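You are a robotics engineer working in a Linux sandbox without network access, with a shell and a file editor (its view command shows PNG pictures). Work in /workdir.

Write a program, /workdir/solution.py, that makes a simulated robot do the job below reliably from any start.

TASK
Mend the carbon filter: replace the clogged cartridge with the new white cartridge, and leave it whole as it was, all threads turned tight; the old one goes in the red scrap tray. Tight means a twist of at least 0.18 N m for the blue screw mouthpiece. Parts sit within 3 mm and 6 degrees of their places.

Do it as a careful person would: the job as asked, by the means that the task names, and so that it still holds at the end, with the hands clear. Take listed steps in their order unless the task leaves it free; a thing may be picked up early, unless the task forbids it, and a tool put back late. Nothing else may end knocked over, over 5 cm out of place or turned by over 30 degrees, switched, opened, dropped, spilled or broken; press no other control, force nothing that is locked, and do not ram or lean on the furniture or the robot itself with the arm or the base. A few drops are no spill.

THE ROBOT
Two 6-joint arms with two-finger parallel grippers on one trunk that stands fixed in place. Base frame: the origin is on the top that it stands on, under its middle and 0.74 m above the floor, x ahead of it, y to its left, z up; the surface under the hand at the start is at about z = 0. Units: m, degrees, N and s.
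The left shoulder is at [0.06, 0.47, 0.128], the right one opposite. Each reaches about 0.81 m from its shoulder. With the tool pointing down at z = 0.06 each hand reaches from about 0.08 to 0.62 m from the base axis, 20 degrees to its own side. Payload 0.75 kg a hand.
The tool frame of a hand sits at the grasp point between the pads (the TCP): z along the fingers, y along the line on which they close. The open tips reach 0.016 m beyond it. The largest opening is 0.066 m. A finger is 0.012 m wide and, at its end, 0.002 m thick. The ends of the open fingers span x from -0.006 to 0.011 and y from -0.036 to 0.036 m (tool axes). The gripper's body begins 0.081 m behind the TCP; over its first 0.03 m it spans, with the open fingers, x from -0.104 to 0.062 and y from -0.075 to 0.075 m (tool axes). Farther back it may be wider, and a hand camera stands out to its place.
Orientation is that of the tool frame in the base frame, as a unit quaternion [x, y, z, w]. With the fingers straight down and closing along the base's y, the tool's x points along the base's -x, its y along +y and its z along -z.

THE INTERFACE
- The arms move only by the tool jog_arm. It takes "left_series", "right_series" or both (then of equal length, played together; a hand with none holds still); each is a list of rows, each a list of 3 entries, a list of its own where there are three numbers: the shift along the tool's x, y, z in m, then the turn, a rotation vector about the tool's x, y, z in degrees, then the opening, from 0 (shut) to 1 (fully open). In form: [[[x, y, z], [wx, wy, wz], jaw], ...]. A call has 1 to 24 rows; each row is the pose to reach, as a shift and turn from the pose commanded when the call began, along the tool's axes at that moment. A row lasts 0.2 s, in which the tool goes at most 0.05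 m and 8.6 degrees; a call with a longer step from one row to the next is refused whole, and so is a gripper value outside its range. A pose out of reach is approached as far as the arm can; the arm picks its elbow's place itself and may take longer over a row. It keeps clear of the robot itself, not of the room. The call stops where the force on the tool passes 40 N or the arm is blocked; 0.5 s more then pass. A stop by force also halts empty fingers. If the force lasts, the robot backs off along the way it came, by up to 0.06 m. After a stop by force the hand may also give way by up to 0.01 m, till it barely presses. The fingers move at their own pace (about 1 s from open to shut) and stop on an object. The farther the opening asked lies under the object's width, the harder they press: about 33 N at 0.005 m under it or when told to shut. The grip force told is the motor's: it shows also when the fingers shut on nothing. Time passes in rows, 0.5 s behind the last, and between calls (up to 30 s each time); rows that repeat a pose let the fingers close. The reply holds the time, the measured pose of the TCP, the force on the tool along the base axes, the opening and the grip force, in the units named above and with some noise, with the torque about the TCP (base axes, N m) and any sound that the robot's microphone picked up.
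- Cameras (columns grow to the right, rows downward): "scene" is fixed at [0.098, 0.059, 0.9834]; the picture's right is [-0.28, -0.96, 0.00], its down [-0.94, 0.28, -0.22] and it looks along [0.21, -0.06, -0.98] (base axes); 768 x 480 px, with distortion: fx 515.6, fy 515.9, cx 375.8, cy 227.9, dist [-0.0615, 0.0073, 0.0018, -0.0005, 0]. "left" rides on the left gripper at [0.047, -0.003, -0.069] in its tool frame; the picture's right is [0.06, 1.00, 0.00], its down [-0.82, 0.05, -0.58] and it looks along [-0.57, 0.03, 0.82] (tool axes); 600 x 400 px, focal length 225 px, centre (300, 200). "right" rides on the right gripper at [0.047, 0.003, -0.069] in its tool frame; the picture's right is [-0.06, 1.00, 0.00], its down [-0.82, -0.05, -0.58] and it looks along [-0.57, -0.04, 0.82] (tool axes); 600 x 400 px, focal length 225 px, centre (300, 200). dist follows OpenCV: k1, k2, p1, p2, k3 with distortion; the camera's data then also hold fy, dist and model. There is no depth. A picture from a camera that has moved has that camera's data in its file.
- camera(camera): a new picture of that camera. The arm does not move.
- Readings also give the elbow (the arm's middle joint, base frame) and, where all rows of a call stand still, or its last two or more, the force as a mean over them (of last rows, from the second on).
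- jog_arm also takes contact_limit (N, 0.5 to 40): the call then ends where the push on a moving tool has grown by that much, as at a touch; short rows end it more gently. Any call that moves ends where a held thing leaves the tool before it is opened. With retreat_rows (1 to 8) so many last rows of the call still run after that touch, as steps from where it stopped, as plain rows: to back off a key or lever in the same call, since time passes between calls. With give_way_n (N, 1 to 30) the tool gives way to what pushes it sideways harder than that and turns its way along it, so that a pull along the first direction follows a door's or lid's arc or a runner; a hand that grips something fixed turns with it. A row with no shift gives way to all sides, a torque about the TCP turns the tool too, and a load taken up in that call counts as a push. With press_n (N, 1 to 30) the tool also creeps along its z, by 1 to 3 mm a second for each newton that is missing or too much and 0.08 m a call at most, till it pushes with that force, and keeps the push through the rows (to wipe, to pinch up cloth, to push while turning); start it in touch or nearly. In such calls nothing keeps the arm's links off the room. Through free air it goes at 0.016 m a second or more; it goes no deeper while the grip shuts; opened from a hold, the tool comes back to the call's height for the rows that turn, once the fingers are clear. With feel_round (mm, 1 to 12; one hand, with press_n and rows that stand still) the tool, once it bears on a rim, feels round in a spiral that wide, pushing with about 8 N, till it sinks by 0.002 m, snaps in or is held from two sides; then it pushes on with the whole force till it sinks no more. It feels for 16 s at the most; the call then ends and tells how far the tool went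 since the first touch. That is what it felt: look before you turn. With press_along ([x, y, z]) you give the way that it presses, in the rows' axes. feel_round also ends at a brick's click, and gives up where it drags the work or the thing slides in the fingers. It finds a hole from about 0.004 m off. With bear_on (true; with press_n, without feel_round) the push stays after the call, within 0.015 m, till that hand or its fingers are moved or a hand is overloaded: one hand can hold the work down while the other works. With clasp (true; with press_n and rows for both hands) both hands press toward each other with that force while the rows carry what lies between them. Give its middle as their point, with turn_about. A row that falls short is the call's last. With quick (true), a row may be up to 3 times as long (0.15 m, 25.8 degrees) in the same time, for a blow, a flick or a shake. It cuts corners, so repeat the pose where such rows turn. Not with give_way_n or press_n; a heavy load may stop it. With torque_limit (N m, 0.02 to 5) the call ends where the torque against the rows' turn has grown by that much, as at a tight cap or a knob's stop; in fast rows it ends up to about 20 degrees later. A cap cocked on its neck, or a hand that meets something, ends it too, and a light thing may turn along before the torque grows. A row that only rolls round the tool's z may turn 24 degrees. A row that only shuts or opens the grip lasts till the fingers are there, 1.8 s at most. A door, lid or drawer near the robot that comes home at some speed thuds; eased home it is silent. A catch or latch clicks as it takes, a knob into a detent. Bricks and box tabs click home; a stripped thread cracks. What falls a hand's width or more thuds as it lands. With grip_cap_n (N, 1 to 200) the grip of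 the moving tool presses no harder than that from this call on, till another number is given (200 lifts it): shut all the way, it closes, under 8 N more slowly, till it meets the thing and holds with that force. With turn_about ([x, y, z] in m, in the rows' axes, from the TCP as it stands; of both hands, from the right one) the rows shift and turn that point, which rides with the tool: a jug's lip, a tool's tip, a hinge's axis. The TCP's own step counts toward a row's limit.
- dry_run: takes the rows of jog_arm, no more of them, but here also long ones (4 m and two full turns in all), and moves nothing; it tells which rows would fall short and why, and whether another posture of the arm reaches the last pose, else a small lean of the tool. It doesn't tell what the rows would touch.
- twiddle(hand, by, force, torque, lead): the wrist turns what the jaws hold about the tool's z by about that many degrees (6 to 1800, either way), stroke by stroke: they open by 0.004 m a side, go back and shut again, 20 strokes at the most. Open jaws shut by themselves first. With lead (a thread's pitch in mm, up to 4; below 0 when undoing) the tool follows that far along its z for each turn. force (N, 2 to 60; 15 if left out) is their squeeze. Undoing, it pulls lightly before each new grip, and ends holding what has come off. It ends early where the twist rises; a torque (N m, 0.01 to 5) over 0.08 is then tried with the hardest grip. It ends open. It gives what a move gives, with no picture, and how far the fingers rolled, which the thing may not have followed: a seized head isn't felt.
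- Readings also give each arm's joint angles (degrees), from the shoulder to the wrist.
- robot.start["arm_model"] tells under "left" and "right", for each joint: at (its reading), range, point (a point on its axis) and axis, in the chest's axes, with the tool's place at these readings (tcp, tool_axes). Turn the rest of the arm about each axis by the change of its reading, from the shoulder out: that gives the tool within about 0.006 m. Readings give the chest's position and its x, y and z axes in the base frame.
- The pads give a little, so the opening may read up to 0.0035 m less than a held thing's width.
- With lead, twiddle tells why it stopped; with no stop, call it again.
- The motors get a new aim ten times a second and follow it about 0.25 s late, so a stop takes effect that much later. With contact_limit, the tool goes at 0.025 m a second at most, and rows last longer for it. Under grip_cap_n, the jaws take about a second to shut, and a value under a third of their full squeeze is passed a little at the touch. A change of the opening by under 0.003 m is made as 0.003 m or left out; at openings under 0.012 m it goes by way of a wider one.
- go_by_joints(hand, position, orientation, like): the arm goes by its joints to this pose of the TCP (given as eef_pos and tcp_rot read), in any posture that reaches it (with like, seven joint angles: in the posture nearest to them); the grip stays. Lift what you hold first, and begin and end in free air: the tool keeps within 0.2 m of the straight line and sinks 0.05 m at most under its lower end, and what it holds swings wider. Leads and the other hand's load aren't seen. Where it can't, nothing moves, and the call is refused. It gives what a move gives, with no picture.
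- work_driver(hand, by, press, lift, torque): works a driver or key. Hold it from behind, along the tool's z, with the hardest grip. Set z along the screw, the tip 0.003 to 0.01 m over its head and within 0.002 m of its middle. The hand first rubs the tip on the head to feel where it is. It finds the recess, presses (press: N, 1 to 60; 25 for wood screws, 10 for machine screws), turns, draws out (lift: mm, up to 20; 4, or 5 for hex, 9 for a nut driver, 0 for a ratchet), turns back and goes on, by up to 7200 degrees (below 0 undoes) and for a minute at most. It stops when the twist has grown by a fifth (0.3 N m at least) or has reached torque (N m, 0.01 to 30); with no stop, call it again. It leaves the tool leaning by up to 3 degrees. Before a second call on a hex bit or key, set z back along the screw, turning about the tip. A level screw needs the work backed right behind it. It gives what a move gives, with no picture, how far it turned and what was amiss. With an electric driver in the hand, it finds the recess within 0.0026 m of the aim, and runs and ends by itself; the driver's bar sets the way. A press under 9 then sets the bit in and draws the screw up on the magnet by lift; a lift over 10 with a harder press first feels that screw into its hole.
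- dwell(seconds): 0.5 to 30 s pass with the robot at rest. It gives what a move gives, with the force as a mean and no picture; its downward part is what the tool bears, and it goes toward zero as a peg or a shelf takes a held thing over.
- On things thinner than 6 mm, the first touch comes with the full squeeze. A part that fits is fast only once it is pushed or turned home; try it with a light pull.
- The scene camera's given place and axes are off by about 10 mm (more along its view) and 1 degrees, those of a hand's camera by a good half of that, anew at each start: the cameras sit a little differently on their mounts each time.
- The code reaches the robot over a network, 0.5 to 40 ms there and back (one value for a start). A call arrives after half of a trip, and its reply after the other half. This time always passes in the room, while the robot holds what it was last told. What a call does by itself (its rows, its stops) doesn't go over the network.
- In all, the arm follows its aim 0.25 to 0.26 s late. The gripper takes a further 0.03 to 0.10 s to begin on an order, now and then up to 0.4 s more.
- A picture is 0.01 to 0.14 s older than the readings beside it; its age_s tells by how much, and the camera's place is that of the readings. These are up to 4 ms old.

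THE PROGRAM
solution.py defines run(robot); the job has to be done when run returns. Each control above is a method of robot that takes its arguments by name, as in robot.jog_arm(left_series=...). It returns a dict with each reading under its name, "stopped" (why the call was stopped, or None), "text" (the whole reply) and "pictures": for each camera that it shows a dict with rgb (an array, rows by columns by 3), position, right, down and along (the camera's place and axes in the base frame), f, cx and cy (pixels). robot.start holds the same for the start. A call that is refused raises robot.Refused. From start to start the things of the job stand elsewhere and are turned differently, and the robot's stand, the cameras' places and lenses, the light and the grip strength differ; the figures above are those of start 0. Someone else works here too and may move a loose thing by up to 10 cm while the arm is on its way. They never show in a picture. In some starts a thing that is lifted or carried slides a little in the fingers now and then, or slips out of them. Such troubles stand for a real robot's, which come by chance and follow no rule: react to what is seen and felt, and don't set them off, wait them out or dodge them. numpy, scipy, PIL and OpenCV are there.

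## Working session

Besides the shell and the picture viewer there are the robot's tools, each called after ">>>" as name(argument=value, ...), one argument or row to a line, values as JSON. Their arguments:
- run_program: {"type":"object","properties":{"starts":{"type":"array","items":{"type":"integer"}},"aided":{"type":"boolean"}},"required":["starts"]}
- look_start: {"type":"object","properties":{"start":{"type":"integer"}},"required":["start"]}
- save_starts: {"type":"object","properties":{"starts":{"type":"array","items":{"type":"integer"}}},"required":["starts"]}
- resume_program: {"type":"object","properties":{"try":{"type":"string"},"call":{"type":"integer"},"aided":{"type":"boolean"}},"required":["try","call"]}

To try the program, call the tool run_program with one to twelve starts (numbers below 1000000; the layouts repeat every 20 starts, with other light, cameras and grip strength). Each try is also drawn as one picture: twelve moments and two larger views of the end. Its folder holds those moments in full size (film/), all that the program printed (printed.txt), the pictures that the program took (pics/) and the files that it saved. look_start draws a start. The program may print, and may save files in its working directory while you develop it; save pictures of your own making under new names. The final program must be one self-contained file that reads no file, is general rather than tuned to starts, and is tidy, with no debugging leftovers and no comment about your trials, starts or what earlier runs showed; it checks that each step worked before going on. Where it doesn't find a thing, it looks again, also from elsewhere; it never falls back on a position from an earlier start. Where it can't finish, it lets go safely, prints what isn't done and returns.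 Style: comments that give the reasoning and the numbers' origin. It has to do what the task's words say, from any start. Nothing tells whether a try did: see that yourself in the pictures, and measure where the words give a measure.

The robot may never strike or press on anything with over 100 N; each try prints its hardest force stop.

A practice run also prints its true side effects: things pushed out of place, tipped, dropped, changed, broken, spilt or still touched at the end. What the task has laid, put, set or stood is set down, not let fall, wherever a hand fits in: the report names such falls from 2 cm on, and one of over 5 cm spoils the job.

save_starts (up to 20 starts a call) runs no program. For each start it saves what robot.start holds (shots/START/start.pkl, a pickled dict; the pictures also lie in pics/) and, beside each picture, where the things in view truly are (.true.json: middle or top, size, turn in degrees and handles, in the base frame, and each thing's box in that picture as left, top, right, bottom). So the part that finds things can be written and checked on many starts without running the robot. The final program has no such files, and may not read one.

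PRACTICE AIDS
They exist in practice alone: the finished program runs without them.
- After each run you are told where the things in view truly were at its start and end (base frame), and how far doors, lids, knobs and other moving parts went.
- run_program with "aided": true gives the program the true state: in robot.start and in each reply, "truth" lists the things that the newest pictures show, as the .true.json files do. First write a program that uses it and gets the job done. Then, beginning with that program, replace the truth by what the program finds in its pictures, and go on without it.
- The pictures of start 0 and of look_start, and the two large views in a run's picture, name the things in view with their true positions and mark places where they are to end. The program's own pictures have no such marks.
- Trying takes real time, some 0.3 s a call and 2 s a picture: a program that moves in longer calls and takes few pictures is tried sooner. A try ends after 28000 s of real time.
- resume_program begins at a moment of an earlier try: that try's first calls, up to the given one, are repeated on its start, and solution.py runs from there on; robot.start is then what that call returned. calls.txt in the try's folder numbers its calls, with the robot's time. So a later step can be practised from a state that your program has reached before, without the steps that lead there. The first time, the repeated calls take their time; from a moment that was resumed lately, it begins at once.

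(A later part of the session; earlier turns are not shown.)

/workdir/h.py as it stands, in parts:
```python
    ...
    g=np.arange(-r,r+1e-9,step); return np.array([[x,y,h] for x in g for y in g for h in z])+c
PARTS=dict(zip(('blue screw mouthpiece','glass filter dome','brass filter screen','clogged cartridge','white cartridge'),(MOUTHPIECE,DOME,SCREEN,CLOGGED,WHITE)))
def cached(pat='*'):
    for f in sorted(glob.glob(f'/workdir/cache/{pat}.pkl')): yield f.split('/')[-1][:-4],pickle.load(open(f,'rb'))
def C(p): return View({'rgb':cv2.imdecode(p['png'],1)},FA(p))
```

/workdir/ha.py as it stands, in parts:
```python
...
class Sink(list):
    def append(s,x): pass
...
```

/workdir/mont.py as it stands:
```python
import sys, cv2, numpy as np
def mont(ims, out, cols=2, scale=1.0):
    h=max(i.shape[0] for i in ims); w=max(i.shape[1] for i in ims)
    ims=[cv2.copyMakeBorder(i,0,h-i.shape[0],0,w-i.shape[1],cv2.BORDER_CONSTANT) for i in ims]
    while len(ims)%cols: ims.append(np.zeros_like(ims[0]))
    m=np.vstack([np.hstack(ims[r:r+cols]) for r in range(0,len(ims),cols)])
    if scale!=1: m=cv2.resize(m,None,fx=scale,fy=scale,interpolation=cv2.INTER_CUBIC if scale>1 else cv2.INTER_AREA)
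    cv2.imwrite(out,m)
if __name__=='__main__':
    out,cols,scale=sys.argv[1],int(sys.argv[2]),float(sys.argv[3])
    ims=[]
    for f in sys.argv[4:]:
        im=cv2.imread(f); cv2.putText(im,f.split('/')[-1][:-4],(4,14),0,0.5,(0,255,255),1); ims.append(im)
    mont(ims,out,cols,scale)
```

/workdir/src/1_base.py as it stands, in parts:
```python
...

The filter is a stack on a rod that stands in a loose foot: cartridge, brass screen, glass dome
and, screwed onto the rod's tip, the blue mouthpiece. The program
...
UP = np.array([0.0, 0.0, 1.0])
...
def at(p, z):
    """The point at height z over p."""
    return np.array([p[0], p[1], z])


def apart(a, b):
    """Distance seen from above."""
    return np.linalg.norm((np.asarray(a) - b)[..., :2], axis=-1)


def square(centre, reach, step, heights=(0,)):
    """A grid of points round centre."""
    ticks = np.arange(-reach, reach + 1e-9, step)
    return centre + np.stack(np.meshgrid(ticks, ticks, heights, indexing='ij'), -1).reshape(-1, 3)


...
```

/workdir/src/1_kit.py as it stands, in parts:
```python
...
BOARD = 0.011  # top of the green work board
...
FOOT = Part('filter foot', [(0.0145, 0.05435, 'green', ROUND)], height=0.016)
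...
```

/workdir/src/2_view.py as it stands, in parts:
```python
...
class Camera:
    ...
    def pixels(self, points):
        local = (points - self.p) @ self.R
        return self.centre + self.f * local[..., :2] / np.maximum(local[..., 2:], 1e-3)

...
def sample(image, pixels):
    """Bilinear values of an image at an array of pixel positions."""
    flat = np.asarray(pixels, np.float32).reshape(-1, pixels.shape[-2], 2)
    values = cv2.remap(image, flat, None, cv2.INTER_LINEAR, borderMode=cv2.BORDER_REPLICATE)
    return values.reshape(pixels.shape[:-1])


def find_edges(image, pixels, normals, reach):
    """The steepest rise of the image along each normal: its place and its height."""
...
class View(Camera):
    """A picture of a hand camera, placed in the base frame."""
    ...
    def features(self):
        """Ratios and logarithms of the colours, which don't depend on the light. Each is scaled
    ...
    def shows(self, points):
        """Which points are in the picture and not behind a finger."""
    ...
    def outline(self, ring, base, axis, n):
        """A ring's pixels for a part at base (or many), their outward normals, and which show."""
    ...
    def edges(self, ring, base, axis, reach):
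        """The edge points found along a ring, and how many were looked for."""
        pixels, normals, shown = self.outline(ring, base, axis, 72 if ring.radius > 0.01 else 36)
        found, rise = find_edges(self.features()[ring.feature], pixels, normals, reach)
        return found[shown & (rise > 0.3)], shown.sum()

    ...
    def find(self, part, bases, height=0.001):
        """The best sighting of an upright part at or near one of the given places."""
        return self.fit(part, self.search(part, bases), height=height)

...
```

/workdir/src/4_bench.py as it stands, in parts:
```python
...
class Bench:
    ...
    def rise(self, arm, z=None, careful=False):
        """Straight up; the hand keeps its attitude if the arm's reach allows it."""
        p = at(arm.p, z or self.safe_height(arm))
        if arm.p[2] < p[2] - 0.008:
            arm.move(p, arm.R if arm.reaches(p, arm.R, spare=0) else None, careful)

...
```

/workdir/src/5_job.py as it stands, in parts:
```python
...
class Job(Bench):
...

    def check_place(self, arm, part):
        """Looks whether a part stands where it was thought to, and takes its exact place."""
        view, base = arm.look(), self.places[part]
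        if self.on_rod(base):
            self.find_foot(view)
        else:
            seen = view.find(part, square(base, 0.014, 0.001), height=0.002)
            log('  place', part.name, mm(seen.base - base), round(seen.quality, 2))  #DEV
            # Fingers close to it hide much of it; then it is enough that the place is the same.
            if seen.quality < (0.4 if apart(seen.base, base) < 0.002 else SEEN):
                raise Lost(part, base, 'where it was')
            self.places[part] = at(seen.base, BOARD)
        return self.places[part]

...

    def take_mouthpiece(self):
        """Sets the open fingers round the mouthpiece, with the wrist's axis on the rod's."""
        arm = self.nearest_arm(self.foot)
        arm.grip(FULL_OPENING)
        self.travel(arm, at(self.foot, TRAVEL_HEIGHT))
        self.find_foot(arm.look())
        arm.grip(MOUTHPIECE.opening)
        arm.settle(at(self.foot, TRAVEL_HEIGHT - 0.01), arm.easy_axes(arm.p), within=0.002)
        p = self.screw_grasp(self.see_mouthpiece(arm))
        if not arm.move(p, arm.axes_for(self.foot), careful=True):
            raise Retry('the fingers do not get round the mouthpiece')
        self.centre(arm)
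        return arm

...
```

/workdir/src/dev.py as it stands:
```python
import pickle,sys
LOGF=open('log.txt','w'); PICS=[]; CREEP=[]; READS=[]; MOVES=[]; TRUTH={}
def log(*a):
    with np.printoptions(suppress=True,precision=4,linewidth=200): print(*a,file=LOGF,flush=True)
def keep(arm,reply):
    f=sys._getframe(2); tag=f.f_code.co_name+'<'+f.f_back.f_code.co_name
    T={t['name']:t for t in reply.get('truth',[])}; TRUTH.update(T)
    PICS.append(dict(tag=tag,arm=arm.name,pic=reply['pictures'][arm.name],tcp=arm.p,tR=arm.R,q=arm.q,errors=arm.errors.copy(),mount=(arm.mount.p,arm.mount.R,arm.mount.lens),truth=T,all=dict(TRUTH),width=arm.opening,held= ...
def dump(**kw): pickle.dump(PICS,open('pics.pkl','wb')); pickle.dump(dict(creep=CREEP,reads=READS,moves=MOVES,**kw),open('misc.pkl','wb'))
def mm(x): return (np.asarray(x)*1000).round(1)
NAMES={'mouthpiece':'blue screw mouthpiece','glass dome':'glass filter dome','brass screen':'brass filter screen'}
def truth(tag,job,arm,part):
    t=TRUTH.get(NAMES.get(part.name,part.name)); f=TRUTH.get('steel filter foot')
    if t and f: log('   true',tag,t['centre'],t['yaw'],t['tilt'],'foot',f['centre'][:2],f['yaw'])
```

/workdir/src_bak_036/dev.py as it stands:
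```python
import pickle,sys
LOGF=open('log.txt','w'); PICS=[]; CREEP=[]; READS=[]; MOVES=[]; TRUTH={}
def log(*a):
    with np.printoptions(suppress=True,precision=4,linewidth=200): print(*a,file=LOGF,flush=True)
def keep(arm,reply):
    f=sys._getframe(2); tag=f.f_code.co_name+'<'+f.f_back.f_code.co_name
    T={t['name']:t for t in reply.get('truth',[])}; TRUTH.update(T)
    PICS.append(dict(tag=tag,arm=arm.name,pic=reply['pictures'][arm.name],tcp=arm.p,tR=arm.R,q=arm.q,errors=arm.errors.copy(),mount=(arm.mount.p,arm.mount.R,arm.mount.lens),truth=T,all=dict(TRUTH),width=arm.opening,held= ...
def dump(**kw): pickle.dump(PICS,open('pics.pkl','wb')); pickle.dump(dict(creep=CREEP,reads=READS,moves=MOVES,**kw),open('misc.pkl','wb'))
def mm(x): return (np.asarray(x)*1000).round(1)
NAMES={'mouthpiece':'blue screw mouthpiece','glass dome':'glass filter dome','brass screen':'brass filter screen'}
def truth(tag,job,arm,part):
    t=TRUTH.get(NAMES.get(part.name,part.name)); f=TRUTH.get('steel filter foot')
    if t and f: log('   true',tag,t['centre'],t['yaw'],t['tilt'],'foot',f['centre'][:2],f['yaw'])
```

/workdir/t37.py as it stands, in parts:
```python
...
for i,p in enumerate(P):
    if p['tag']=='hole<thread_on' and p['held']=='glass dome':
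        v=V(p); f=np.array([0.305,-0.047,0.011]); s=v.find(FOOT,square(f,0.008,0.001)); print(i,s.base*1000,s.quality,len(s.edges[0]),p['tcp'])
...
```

```bash
cd /workdir && cat > t47.py <<'E'
from h import *
NAMES={'mouthpiece':'blue screw mouthpiece','glass dome':'glass filter dome','brass screen':'brass filter screen'}
PP={p.name:p for p in PARTS.values()}
R={}
def add(key,v,part,s):
    for k,ring in enumerate(part.rings):
        pix,nrm,sh=v.outline(ring,s.base,s.axis,72); f,rise=find_edges(v.features()[ring.feature],pix,nrm,2)
        if sh.sum()>5: R.setdefault((key,part.name,k,ring.feature),[]).append(np.percentile(rise[sh],60))
for d,P in cached('*'):
    for j,p in enumerate(P):
        if p['tag'].startswith('take_mouth'):
            v=C(p); add('over',v,FOOT,v.find(FOOT,square(at(p['tcp'],BOARD),0.01,0.001)))
        if p['tag'].startswith('grasp') and p['held']:
            part=PP[p['held']]; z=min((BOARD,part.seat),key=lambda z:abs(p['tcp'][2]-part.grasp-z))
            v=C(p); add('held',v,part,v.find(part,square(at(p['tcp'],z),0.004,0.001)))
            for q in P[max(0,j-2):j]:
                if q['tag'].startswith('check_place') and q['tcp'][2]>p['tcp'][2]+0.02 and z==BOARD and apart(q['tcp'],p['tcp'])<0.01:
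                    v=C(q); add('hover',v,part,v.find(part,square(at(p['tcp'],z),0.004,0.001)))
for k in sorted(R): print(k,len(R[k]),np.percentile(R[k],[0,5,50,95]))
E
time python3 t47.py
```

```text
('held', 'brass screen', 0, 'blue') 98 [0.73 0.8  0.94 1.23]
('held', 'brass screen', 1, 'blue') 98 [0.44 0.57 0.78 1.07]
('held', 'clogged cartridge', 0, 'blue') 56 [0.22 0.24 0.3  0.44]
('held', 'clogged cartridge', 1, 'blue') 56 [0.34 0.38 0.44 0.52]
('held', 'clogged cartridge', 2, 'light') 56 [0.32 0.43 0.65 1.74]
('held', 'glass dome', 0, 'light') 135 [0.   1.03 1.55 2.05]
('held', 'glass dome', 1, 'light') 135 [1.4  1.47 1.89 2.38]
('held', 'glass dome', 2, 'dark') 135 [0.18 1.02 1.55 2.11]
('held', 'glass dome', 3, 'dark') 135 [1.38 1.49 1.81 2.24]
('held', 'mouthpiece', 0, 'yellow') 102 [0.42 0.49 0.99 1.27]
('held', 'mouthpiece', 1, 'yellow') 102 [0.3  0.35 0.52 0.68]
('held', 'mouthpiece', 2, 'yellow') 102 [0.39 0.46 0.6  0.82]
('held', 'mouthpiece', 3, 'light') 102 [1.06 1.15 1.46 2.13]
('held', 'white cartridge', 0, 'not pale') 57 [0.6  0.66 0.79 0.9 ]
('held', 'white cartridge', 1, 'green') 57 [0.4  0.45 0.55 0.64]
('held', 'white cartridge', 2, 'light') 57 [0.98 1.28 1.96 2.56]
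('hover', 'brass screen', 0, 'blue') 45 [0.85 0.93 1.03 1.08]
('hover', 'brass screen', 1, 'blue') 45 [0.76 0.81 0.94 1.04]
('hover', 'clogged cartridge', 0, 'blue') 4 [0.39 0.39 0.41 0.44]
('hover', 'clogged cartridge', 1, 'blue') 4 [0.5  0.51 0.54 0.58]
('hover', 'clogged cartridge', 2, 'light') 4 [1.83 1.86 2.1  2.19]
('hover', 'glass dome', 0, 'light') 60 [1.15 1.34 1.74 2.28]
('hover', 'glass dome', 1, 'light') 60 [1.33 1.52 2.19 2.89]
('hover', 'glass dome', 2, 'dark') 60 [1.27 1.34 1.72 2.21]
('hover', 'glass dome', 3, 'dark') 60 [1.15 1.26 1.76 2.68]
('hover', 'mouthpiece', 0, 'yellow') 49 [0.36 0.38 0.46 0.55]
('hover', 'mouthpiece', 1, 'yellow') 49 [0.49 0.54 0.68 0.78]
('hover', 'mouthpiece', 2, 'yellow') 49 [0.64 0.65 0.78 0.87]
('hover', 'mouthpiece', 3, 'light') 49 [1.62 1.66 2.09 2.86]
('hover', 'white cartridge', 0, 'not pale') 57 [0.6  0.61 0.73 0.88]
('hover', 'white cartridge', 1, 'green') 57 [0.41 0.43 0.51 0.61]
('hover', 'white cartridge', 2, 'light') 57 [1.58 1.88 2.51 3.21]
('over', 'filter foot', 0, 'green') 102 [0.29 0.32 0.4  0.47]
real	0m23.920s
user	0m23.862s
sys	0m0.188s
```

```bash
cd /workdir && cat > t48.py <<'E'
from h import *
import copy
PP={p.name:p for p in PARTS.values()}
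def scaled(v,k):
    F=dict(View.features(v)); F['green']=F['green']*k; w=copy.copy(v); w.features=lambda:F; return w
def masked(v,part):
    p,R=v.tool; base=p-UP*part.grasp; a=np.linspace(0,6.28,24)[:,None]
    pts=np.concatenate([base+UP*z+(part.radius+0.001)*np.c_[np.cos(a),np.sin(a),0*a] for z in(0,part.height)])
    M=np.zeros(v.rgb.shape[:2],np.float32); cv2.fillConvexPoly(M,cv2.convexHull(v.pixels(pts).astype(np.int32)),1)
    w=copy.copy(v); w.shows=lambda P:View.shows(v,P)&(sample(M,v.pixels(P))<0.5); return w
R={}
for d,P in cached('03[569]*'):
    G={}
    for p in P:
        if p['tag'].startswith(('hole','centre','take_mouth')):
            G.setdefault((p['held'],p['arm']),[]).append(p)
    for (held,arm),ps in G.items():
        ps=ps[:4]; est={}
        for p in ps:
            v=C(p); c=square(at(p['tcp'],BOARD),0.008,0.001)
            for name,w in (('1',v),('2',scaled(v,2)),('2m',masked(scaled(v,2),PP[held]) if held else None)):
                if w is None: continue
                s=w.find(FOOT,c); est.setdefault(name,[]).append((*s.base[:2]*1000,s.quality,len(s.edges[0])))
        ref=np.median(np.concatenate([np.array(e)[:,:2] for e in est.values()]),0)
        for name,e in est.items():
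            e=np.array(e); err=np.hypot(*(e[:,:2]-ref).T)
            R.setdefault((str(held),name),[]).append(np.c_[err,e[:,2:]])
            if err.max()>2.5: print(d,held,name,err.round(1),e[:,2])
for k in sorted(R):
    r=np.concatenate(R[k]); print(k,len(r),'err',np.percentile(r[:,0],[50,90,100]),'q',np.percentile(r[:,1],[0,5,50]),'n',np.percentile(r[:,2],[0,5,50]))
E
time python3 t48.py
```

```text
035_start104 glass dome 1 [4.2] [0.08]
035_start104 glass dome 2m [10.2] [0.08]
039_start247 brass screen 1 [6.2] [0.23]
('None', '1') 148 err [0.23 0.64 1.99] q [0.27 0.4  0.58] n [18. 27. 39.]
('None', '2') 148 err [0.22 0.63 2.  ] q [0.44 0.52 0.63] n [28. 36. 43.]
('brass screen', '1') 129 err [0.2  0.52 6.23] q [0.23 0.51 0.64] n [12.  30.4 39. ]
('brass screen', '2') 129 err [0.17 0.46 1.17] q [0.54 0.58 0.7 ] n [29.  31.4 44. ]
('brass screen', '2m') 129 err [0.17 0.51 0.96] q [0.7  0.74 0.84] n [26.  29.4 41. ]
('glass dome', '1') 128 err [0.23 0.73 4.21] q [0.08 0.39 0.56] n [ 6. 27. 37.]
('glass dome', '2') 128 err [0.22 0.71 1.33] q [0.11 0.54 0.64] n [ 8. 35. 43.]
('glass dome', '2m') 128 err [ 0.2   0.78 10.24] q [0.08 0.7  0.85] n [ 3.   27.35 36.  ]
('mouthpiece', '1') 127 err [0.13 0.48 1.24] q [0.31 0.43 0.62] n [20.  26.3 41. ]
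('mouthpiece', '2') 127 err [0.13 0.34 0.9 ] q [0.51 0.58 0.67] n [33. 37. 45.]
('mouthpiece', '2m') 127 err [0.12 0.34 0.89] q [0.66 0.69 0.81] n [32.  35.3 43. ]
('white cartridge', '1') 134 err [0.17 0.42 2.05] q [0.3  0.42 0.56] n [21.   27.65 38.  ]
('white cartridge', '2') 134 err [0.16 0.4  0.86] q [0.51 0.55 0.62] n [28.   32.65 43.  ]
('white cartridge', '2m') 134 err [0.16 0.41 0.88] q [0.69 0.78 0.86] n [28. 31. 42.]
real	0m33.669s
user	0m33.567s
sys	0m0.204s
```

```bash
cd /workdir && ls && wc -l src/*.py && cat build.py ed.py h.py
```

```text
__pycache__
ana1.pkl
ana1.py
ana2.py
ana3.py
ana4.pkl
ana4.py
ana5.py
base.py
build.py
cache
ed.py
exp.py
final_037.py
h.py
ha.py
kin.py
lib.py
mk.py
mont.py
o1.txt
old_2_view.py
old_3_arm.py
pics
plot.py
rep.py
runs
shots
show.py
solution.py
src
src_bak_028
src_bak_033
src_bak_035
src_bak_036
start0
t1.py
t10.py
t11.py
t12.py
t13.py
t14.py
t15.py
t16.py
t17.py
t18.py
t19.py
t2.py
t20.py
t21.py
t3.py
t30.py
t31.py
t32.py
t33.py
t34.py
t35.py
t36.py
t37.py
t38.py
t4.py
t40.py
t41.py
t42.py
t43.py
t44.py
t45.py
t46.py
t47.py
t48.py
t5.py
t6.py
t7.py
t8.py
t9.py
v
v1_dev.py
vis.py
   85 src/1_base.py
   48 src/1_kit.py
  212 src/2_view.py
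  287 src/3_arm.py
  323 src/4_bench.py
  507 src/5_job.py
  136 src/aided.py
  137 src/aided2.py
   14 src/dev.py
   12 src/ident.py
   17 src/probe.py
   18 src/test_drop.py
 1796 total
import sys,glob,re
final='final' in sys.argv
files=sorted(glob.glob('/workdir/src/[0-9]_*.py'))
extra=[a for a in sys.argv[1:] if a.endswith('.py')]
if extra: files=[f for f in files if int(f.split('/')[-1][0])<=int(sys.argv[1])]+extra
txt=''
for f in files:
    txt+=open(f).read()
    if f.endswith('1_base.py') and not final: txt+=open('/workdir/src/dev.py').read()
if final: txt=''.join(l for l in txt.splitlines(True) if '#DEV' not in l)
open('/workdir/solution.py','w').write(txt.rstrip()+'\n')
import re
def sub(f,a,b):
    f='/workdir/src/'+f; s=open(f).read(); assert s.count(a)==1,(f,a,s.count(a)); open(f,'w').write(s.replace(a,b))
def rep(f,name,new):
    f='/workdir/src/'+f; s=open(f).read()
    m=re.search(r'(    @staticmethod\n)?    def '+name+r'\(.*?(?=\n    def |\n    @static|\n    # ----|\n\ndef |\n\nclass |\n\Z)',s,re.S); assert m,name
    new=new.strip('\n')
    open(f,'w').write(s[:m.start()]+(new+'\n' if new else '')+s[m.end()+(0 if new else 1):])
import pickle,glob,numpy as np,cv2,sys
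from mont import mont
np.set_printoptions(suppress=True,precision=2,linewidth=200)
for f in ['1_base','1_kit','2_view']: exec(open(f'/workdir/src/{f}.py').read())
class FA:
    def __init__(s,p): s.mount=Camera(*p['mount']); s.q=p['q']; s.opening=p['width']; s.errors=None; s.P=(p['tcp'],p['tR'])
    def true_pose(s,q,e): return s.P
def V(p): return View(p['pic'],FA(p))
def load(pat):
    for f in sorted(glob.glob(f'/workdir/runs/{pat}/pics.pkl')): yield f.split('/')[-2],pickle.load(open(f,'rb'))
def draw(v,part,s,half=None,size=300,txt=''):
    m=v.pixels(s.base+s.axis*part.height/2); d=np.linalg.norm(s.base+s.axis*part.height/2-v.p)
    h=int((half or max(.03,.6*max(part.width,part.height)))/d*260); k=size/(2*h)
    im=cv2.resize(cv2.getRectSubPix(np.clip(v.rgb*1.3,0,255).astype(np.uint8)[...,::-1].copy(),(2*h,2*h),tuple(map(float,m))),(size,size),interpolation=cv2.INTER_CUBIC)
    T=lambda e:tuple(((e-m)*k+size/2-.5).round().astype(int))
    for ring,E in zip(part.rings,s.edges):
        uv,nn,ok=v.outline(ring,s.base,s.axis,72)
        for e in uv[ok]: cv2.circle(im,T(e),0,(0,255,255),-1)
        for e in E: cv2.circle(im,T(e),1,(0,0,255),-1)
    cv2.putText(im,txt+' %.2f'%s.quality,(3,12),0,.42,(255,255,255)); return im
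def grid(c,r,step,z=(0,)):
    g=np.arange(-r,r+1e-9,step); return np.array([[x,y,h] for x in g for y in g for h in z])+c
PARTS=dict(zip(('blue screw mouthpiece','glass filter dome','brass filter screen','clogged cartridge','white cartridge'),(MOUTHPIECE,DOME,SCREEN,CLOGGED,WHITE)))
def cached(pat='*'):
    for f in sorted(glob.glob(f'/workdir/cache/{pat}.pkl')): yield f.split('/')[-1][:-4],pickle.load(open(f,'rb'))
def C(p): return View({'rgb':cv2.imdecode(p['png'],1)},FA(p))
```

```bash
cd /workdir && cat src/1_base.py src/1_kit.py src/2_view.py
```

```text
"""Mends the carbon filter: its clogged cartridge is replaced with the white one.

The filter is a stack on a rod that stands in a loose foot: cartridge, brass screen, glass dome
and, screwed onto the rod's tip, the blue mouthpiece. The program
  1. finds the filter with the hand cameras and calibrates both arms on it, as their readings
     are off by more than the rod's holes allow,
  2. unscrews the mouthpiece and stands it, the dome and the screen on free spots of the board,
  3. sets the clogged cartridge down in the scrap tray,
  4. puts the white cartridge, the screen, the dome and the mouthpiece back on the rod, and
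  5. screws the mouthpiece down to its former height and tightens it.
Each step is checked by sight or feel. One that fails is begun anew from a fresh look.

Lengths are in m, and places are in the base frame unless the tool frame is named.
"""
from collections import namedtuple
from functools import lru_cache, partial

import cv2
import numpy as np
from scipy.optimize import least_squares, lsq_linear
from scipy.spatial.transform import Rotation

UP = np.array([0.0, 0.0, 1.0])


class Trouble(Exception):
    """A step has failed for good."""


class Retry(Trouble):
    """A step has failed in a way that looking again and starting it anew can mend."""


class Lost(Retry):
    """A part is not at the place where it was thought to be."""

    def __init__(self, part, place, where):
        super().__init__(f'the {part.name} is not {where}')
        self.part, self.place = part, place


class Stuck(Trouble):
    """The mouthpiece is caught on its thread."""


def turn(vector):
    """Rotation matrix of a rotation vector in radians."""
    return cv2.Rodrigues(np.asarray(vector, float))[0]


def turn_vector(matrix):
    return Rotation.from_matrix(matrix).as_rotvec()


def unit(v):
    return v / np.linalg.norm(v, axis=-1, keepdims=True)


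def at(p, z):
    """The point at height z over p."""
    return np.array([p[0], p[1], z])


def apart(a, b):
    """Distance seen from above."""
    return np.linalg.norm((np.asarray(a) - b)[..., :2], axis=-1)


def square(centre, reach, step, heights=(0,)):
    """A grid of points round centre."""
    ticks = np.arange(-reach, reach + 1e-9, step)
    return centre + np.stack(np.meshgrid(ticks, ticks, heights, indexing='ij'), -1).reshape(-1, 3)


def best_of(candidates, score):
    """The candidate that scores highest; they are scored in batches to save memory."""
    batches = np.array_split(candidates, len(candidates) // 2000 + 1)
    return candidates[np.concatenate([score(batch) for batch in batches]).argmax()]


def soft(residuals):
    """Residuals whose squares grow only like a logarithm, so that stray edges count little."""
    return np.sign(residuals) * np.sqrt(np.log1p(residuals ** 2))


# ---------------------------------------------------------------- the kit
# Sizes (m) are those of the parts themselves, measured in close pictures and between the fingers.

BOARD = 0.011  # top of the green work board
TRAY_FLOOR, TRAY_RIM, TRAY_SIZE = 0.015, 0.029, np.array([0.095, 0.12])
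ROD_TIP = 0.116  # the parts are stacked on a rod that stands in the filter's foot
TIGHT_SEAT = 0.103  # bottom of the mouthpiece when it is screwed home

# A circle on a part, z above its bottom, across which a feature of the picture rises outward.
# Of a wall's lower rim only the near side is an outline, of its upper rim only the far side;
# slope tells how much the surface there faces up.
Ring = namedtuple('Ring', 'z radius feature side slope', defaults=[0])
NEAR, FAR, ROUND = 1, -1, 0
# Where a part was seen: the middle of its bottom, its axis, the share of its rings that was
# found, and the edge points on each.
Sighting = namedtuple('Sighting', 'base axis quality edges')


class Part:
    """A round part. It is held at grasp above its bottom, where it is width wide. The rod
    enters it at hole above its bottom, and on the rod its bottom rests at the height seat."""

    def __init__(self, name, rings, height, width=0, grasp=0, seat=BOARD, hole=0):
        self.name, self.rings = name, [Ring(*ring) for ring in rings]
        self.height, self.width, self.grasp, self.seat, self.hole = height, width, grasp, seat, hole
        self.radius = max(ring.radius for ring in self.rings)
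        self.opening = width + 0.018


FOOT = Part('filter foot', [(0.0145, 0.05435, 'green', ROUND)], height=0.016)
MOUTHPIECE = Part('mouthpiece', [(0.0005, 0.0159, 'yellow', NEAR), (0.016, 0.016, 'yellow', FAR),
                                 (0.036, 0.0084, 'yellow', FAR), (0.0362, 0.0047, 'light', ROUND)],
                  height=0.036, width=0.03, grasp=0.0195, seat=0.1105)
# All that shows of the glass is the dark line of its shoulder, with an edge on either side.
DOME = Part('glass dome',
            [(0.0723, 0.0281, 'light', NEAR, 0.35), (0.076, 0.0243, 'light', FAR, 0.35),
             (0.0723, 0.0267, 'dark', NEAR, 0.35), (0.0736, 0.0243, 'dark', FAR, 0.35)],
            height=0.076, width=0.0565, grasp=0.058, seat=0.027, hole=0.0735)
SCREEN = Part('brass screen', [(0.0004, 0.0213, 'blue', NEAR), (0.002, 0.0213, 'blue', FAR)],
              height=0.015, width=0.016, grasp=0.0195, seat=0.071)
CLOGGED = Part('clogged cartridge', [(0.0004, 0.0207, 'blue', NEAR), (0.04, 0.021, 'blue', FAR),
                                     (0.039, 0.0044, 'light', ROUND)],
               height=0.04, width=0.041, grasp=0.03, seat=0.031)
WHITE = Part('white cartridge', [(0.0007, 0.0214, 'not pale', NEAR), (0.0397, 0.0214, 'green', FAR),
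                                 (0.0385, 0.0045, 'light', ROUND)],
             height=0.04, width=0.041, grasp=0.03, seat=0.031)


# ---------------------------------------------------------------- pictures

# Three edges of the open finger on the tool's +y side as the hand camera sees them (tool
# frame, measured by triangulation), and their mirror images for the other finger.
FINGER_EDGES = np.array([[[17.96, 53.37, -30], [8.27, 34.68, 16]],
                         [[8.27, 33, 16], [-1.48, 33, 16]],
                         [[-1.48, 33, 16], [-19.03, 37.69, -35]]]) / 1000
FINGER_EDGES = np.r_[FINGER_EDGES, FINGER_EDGES[:, ::-1] * [1, -1, 1]]
FULL_OPENING = 0.066


class Camera:
    """A pinhole camera at p with the axes (right, down, along) in the columns of R."""

    def __init__(self, p, R, lens):
        self.p, self.R, self.lens = p, R, lens
        self.f, self.centre = lens[0], np.array(lens[1:]) - 0.5

    def pixels(self, points):
        local = (points - self.p) @ self.R
        return self.centre + self.f * local[..., :2] / np.maximum(local[..., 2:], 1e-3)

    def on_plane(self, pixels, origin, normal=UP):
        flat = (np.asarray(pixels) - self.centre) / self.f
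        rays = np.concatenate([flat, np.ones_like(flat[..., :1])], -1) @ self.R.T
        return self.p + rays * ((origin - self.p) @ normal / (rays @ normal))[..., None]

    def off_circle(self, pixels, centre, radius, normal=UP):
        """How many pixels each edge point lies outside the circle."""
        nudged = pixels + np.array([[[0, 0]], [[0.1, 0]], [[0, 0.1]]])
        r = np.linalg.norm(self.on_plane(nudged, centre, normal) - centre, axis=-1)
        return 0.1 * (r[0] - radius) / np.hypot(r[1] - r[0], r[2] - r[0])

    def finger_lines(self, opening=FULL_OPENING):
        """Ends and outward normals of the finger edges, for a camera in the tool frame."""
        inward = np.sign(FINGER_EDGES) * [0, (FULL_OPENING - opening) / 2, 0]
        ends = self.pixels(FINGER_EDGES - inward)
        return ends, unit((ends[:, 1] - ends[:, 0])[:, ::-1] * [-1, 1])


def sample(image, pixels):
    """Bilinear values of an image at an array of pixel positions."""
    flat = np.asarray(pixels, np.float32).reshape(-1, pixels.shape[-2], 2)
    values = cv2.remap(image, flat, None, cv2.INTER_LINEAR, borderMode=cv2.BORDER_REPLICATE)
    return values.reshape(pixels.shape[:-1])


def find_edges(image, pixels, normals, reach):
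    """The steepest rise of the image along each normal: its place and its height."""
    steps = np.arange(-reach - 1, reach + 1.01, 0.5)
    lines = pixels[:, None] + steps[:, None] * normals[:, None]
    sideways = normals[:, None, ::-1] * [-1, 1]
    profile = sum(sample(image, lines + k * sideways) for k in (-1, 0, 1)) / 3
    rise = profile[:, 4:] - profile[:, :-4]
    best = np.clip(rise.argmax(1), 1, rise.shape[1] - 2)
    a, b, c = (rise[np.arange(len(best)), best + k] for k in (-1, 0, 1))
    peak = np.clip((a - c) / np.minimum(2 * (a - 2 * b + c), -1e-9), -1, 1)  # of a parabola
    offset = steps[best + 2] + 0.5 * peak
    return pixels + offset[:, None] * normals, np.where((b >= a) & (b >= c), b, 0)


def fit_mount(picture, given):
    """Where the camera truly sits on the hand, from the outline of the open fingers.

    Returns the camera in the tool frame and the share of the outline that fits."""
    light = np.log(cv2.GaussianBlur(picture['rgb'].sum(2, dtype=np.float32), (0, 0), 0.7) + 30)
    share = np.linspace(0.1, 0.9, 12)[:, None]
    points = (FINGER_EDGES[:, :1] * (1 - share) + FINGER_EDGES[:, 1:] * share).reshape(-1, 3)
    normals = given.finger_lines()[1].repeat(len(share), 0)

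    def camera(x):
        return Camera(given.p + x[:3] / 1000, turn(np.radians(x[3:])) @ given.R, given.lens)

    def misfit(x):
        return np.sum((edges - camera(x).pixels(points)) * normals, 1)[rise > 0.1]

    def contrast(shifts):
        pixels = given.pixels(points - shifts[:, None] / 1000)
        across = sample(light, pixels + 3 * normals) - sample(light, pixels - 3 * normals)
        return np.clip(across, -0.12, 0.4).sum(1)

    # The mount is off by some 5 mm and half a degree, so 14 mm each way covers it.
    x = np.r_[best_of(np.mgrid[-14:15, -14:15, -14:15].reshape(3, -1).T, contrast), 0.0, 0.0, 0.0]
    for reach in (6, 3, 2):
        edges, rise = find_edges(light, camera(x).pixels(points), normals, reach)
        x = least_squares(lambda x: np.r_[soft(misfit(x) / 0.5), x[:3] / 5, x[3:] / 0.4], x).x
    return camera(x), np.sum(np.abs(misfit(x)) < 0.7) / len(points)


class View(Camera):
    """A picture of a hand camera, placed in the base frame."""

    def __init__(self, picture, arm):
        self.arm, self.q, self.opening = arm, arm.q, arm.opening
        self.place()
        self.fingers = arm.mount.finger_lines(arm.opening)
        self.rgb = picture['rgb']

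    @lru_cache(maxsize=1)
    def features(self):
        """Ratios and logarithms of the colours, which don't depend on the light. Each is scaled
        so that it rises by about 1 across a clear edge."""
        r, g, b = cv2.split(cv2.GaussianBlur(self.rgb.astype(np.float32), (0, 0), 0.7))
        total = r + g + b + 30
        level = cv2.GaussianBlur(total, (0, 0), 5)
        return {'green': 20 * (g - r) / level, 'blue': 5 * (b - r) / level,
                'yellow': 5 * (r - b) / level, 'light': 2.5 * np.log(total),
                'dark': -2.5 * np.log(total),
                'not pale': 10 * (g - r) / level - 1.5 * np.log(total)}

    def place(self):
        mount = self.arm.mount
        p, R = self.tool = self.arm.true_pose(self.q, self.arm.errors)
        super().__init__(p + R @ mount.p, R @ mount.R, mount.lens)

    def shows(self, points):
        """Which points are in the picture and not behind a finger."""
        pixels = self.pixels(points)
        ends, normals = self.fingers
        within = pixels @ normals.T - np.sum(ends[:, 0] * normals, 1) < 3
        behind = within[..., :3].all(-1) | within[..., 3:].all(-1)
        between = np.abs((points - self.tool[0]) @ self.tool[1][:, 1]) < self.opening / 2 + 0.002
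        framed = ((pixels > 4) & (pixels < np.array(self.rgb.shape[1::-1]) - 5)).all(-1)
        return framed & (between | ~behind)

    def outline(self, ring, base, axis, n):
        """A ring's pixels for a part at base (or many), their outward normals, and which show."""
        angle = np.linspace(0, 2 * np.pi, n, endpoint=False)[:, None]
        x = unit(np.cross([0.01, 1, 0], axis))
        spokes = np.cos(angle) * x + np.sin(angle) * np.cross(axis, x)
        points = (base + ring.z * axis)[..., None, :] + ring.radius * spokes
        pixels = self.pixels(points)
        tangent = np.roll(pixels, -1, -2) - np.roll(pixels, 1, -2)
        normals = unit(tangent[..., ::-1] * [1, -1] + 1e-9)
        outward = pixels - pixels.mean(-2, keepdims=True)
        normals *= np.sign(np.sum(normals * outward, -1, keepdims=True))
        facing = np.sum((self.p - points) * (spokes + ring.slope * axis), -1)
        return pixels, normals, self.shows(points) & (facing * ring.side >= 0)

    def score(self, part, bases, axis):
        """How clear the edges are that the part's rings meet at each of the places."""
        total, count = 0, 0
        for ring in part.rings:
            pixels, normals, shown = self.outline(ring, bases, axis, 24)
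            image = self.features()[ring.feature]
            rise = sample(image, pixels + 1.5 * normals) - sample(image, pixels - 1.5 * normals)
            total, count = total + np.sum(np.clip(rise, -0.3, 1) * shown, -1), count + shown.sum(-1)
        # The added count keeps a place of which little shows from winning.
        return total / (count + 8)

    def search(self, part, bases, axis=UP):
        return best_of(bases, lambda batch: self.score(part, batch, axis))

    def edges(self, ring, base, axis, reach):
        """The edge points found along a ring, and how many were looked for."""
        pixels, normals, shown = self.outline(ring, base, axis, 72 if ring.radius > 0.01 else 36)
        found, rise = find_edges(self.features()[ring.feature], pixels, normals, reach)
        return found[shown & (rise > 0.3)], shown.sum()

    def fit(self, part, base, axis=UP, height=0.001, tilt=0.01):
        """The pose near the given one that fits the edges best.

        height (m) and tilt (degrees) tell how far these may be off."""
        scale = np.r_[0.01, 0.01, height, np.radians([tilt, tilt])]

        def pose(x):
            return base + (x * scale)[:3], turn(np.r_[(x * scale)[3:], 0]) @ axis

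        def misfits(x):
            p, a = pose(x)
            return [self.off_circle(points, p + ring.z * a, ring.radius, a)
                    for ring, (points, _) in zip(part.rings, found)]

        x = np.zeros(5)
        for reach in (4, 3, 2):
            found = [self.edges(ring, *pose(x), reach) for ring in part.rings]
            x = least_squares(lambda x: np.r_[x, 0.7 * soft(np.concatenate(misfits(x)) / 0.6)], x,
                              max_nfev=10).x
        inliers = [points[np.abs(off) < 1.2] for (points, _), off in zip(found, misfits(x))]
        looked_for = max(30, sum(n for _, n in found))
        return Sighting(*pose(x), sum(map(len, inliers)) / looked_for, inliers)

    def find(self, part, bases, height=0.001):
        """The best sighting of an upright part at or near one of the given places."""
        return self.fit(part, self.search(part, bases), height=height)

    def colours(self, points):
        """How green the picture is at the points; nan where they don't show."""
        green = sample(self.features()['green'], self.pixels(points))
        return np.where(self.shows(points), green, np.nan)

    def ground(self, z, step):
        """A square of points at height z that covers the clear part of the picture."""
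        middle = self.on_plane(self.centre * [1, 0.5], UP * z)
        points = square(middle, 0.28, step)
        return points.reshape(int(np.sqrt(len(points))), -1, 3)

    def find_tray(self):
        """The middle of the red tray, and the share of it that the picture shows."""
        step = 0.003
        points = self.ground((TRAY_FLOOR + TRAY_RIM) / 2, step)
        # The tray reads about -8; brass and the clogged cartridge, the next reddest, -3.
        red = (self.colours(points) < -5).astype(np.uint8)
        n, labels, stats, _ = cv2.connectedComponentsWithStats(cv2.dilate(red, np.ones((7, 7))))
        if n < 2:
            return None, 0
        cells = points[(labels == 1 + stats[1:, cv2.CC_STAT_AREA].argmax()) & (red > 0)]
        middle, size, _ = cv2.minAreaRect(cells[:, :2].astype(np.float32) * 1000)
        share = np.sort(size) / 1000 / TRAY_SIZE
        return at(np.array(middle) / 1000, TRAY_FLOOR), np.minimum(share, 1 / (share + 1e-9)).prod()
```

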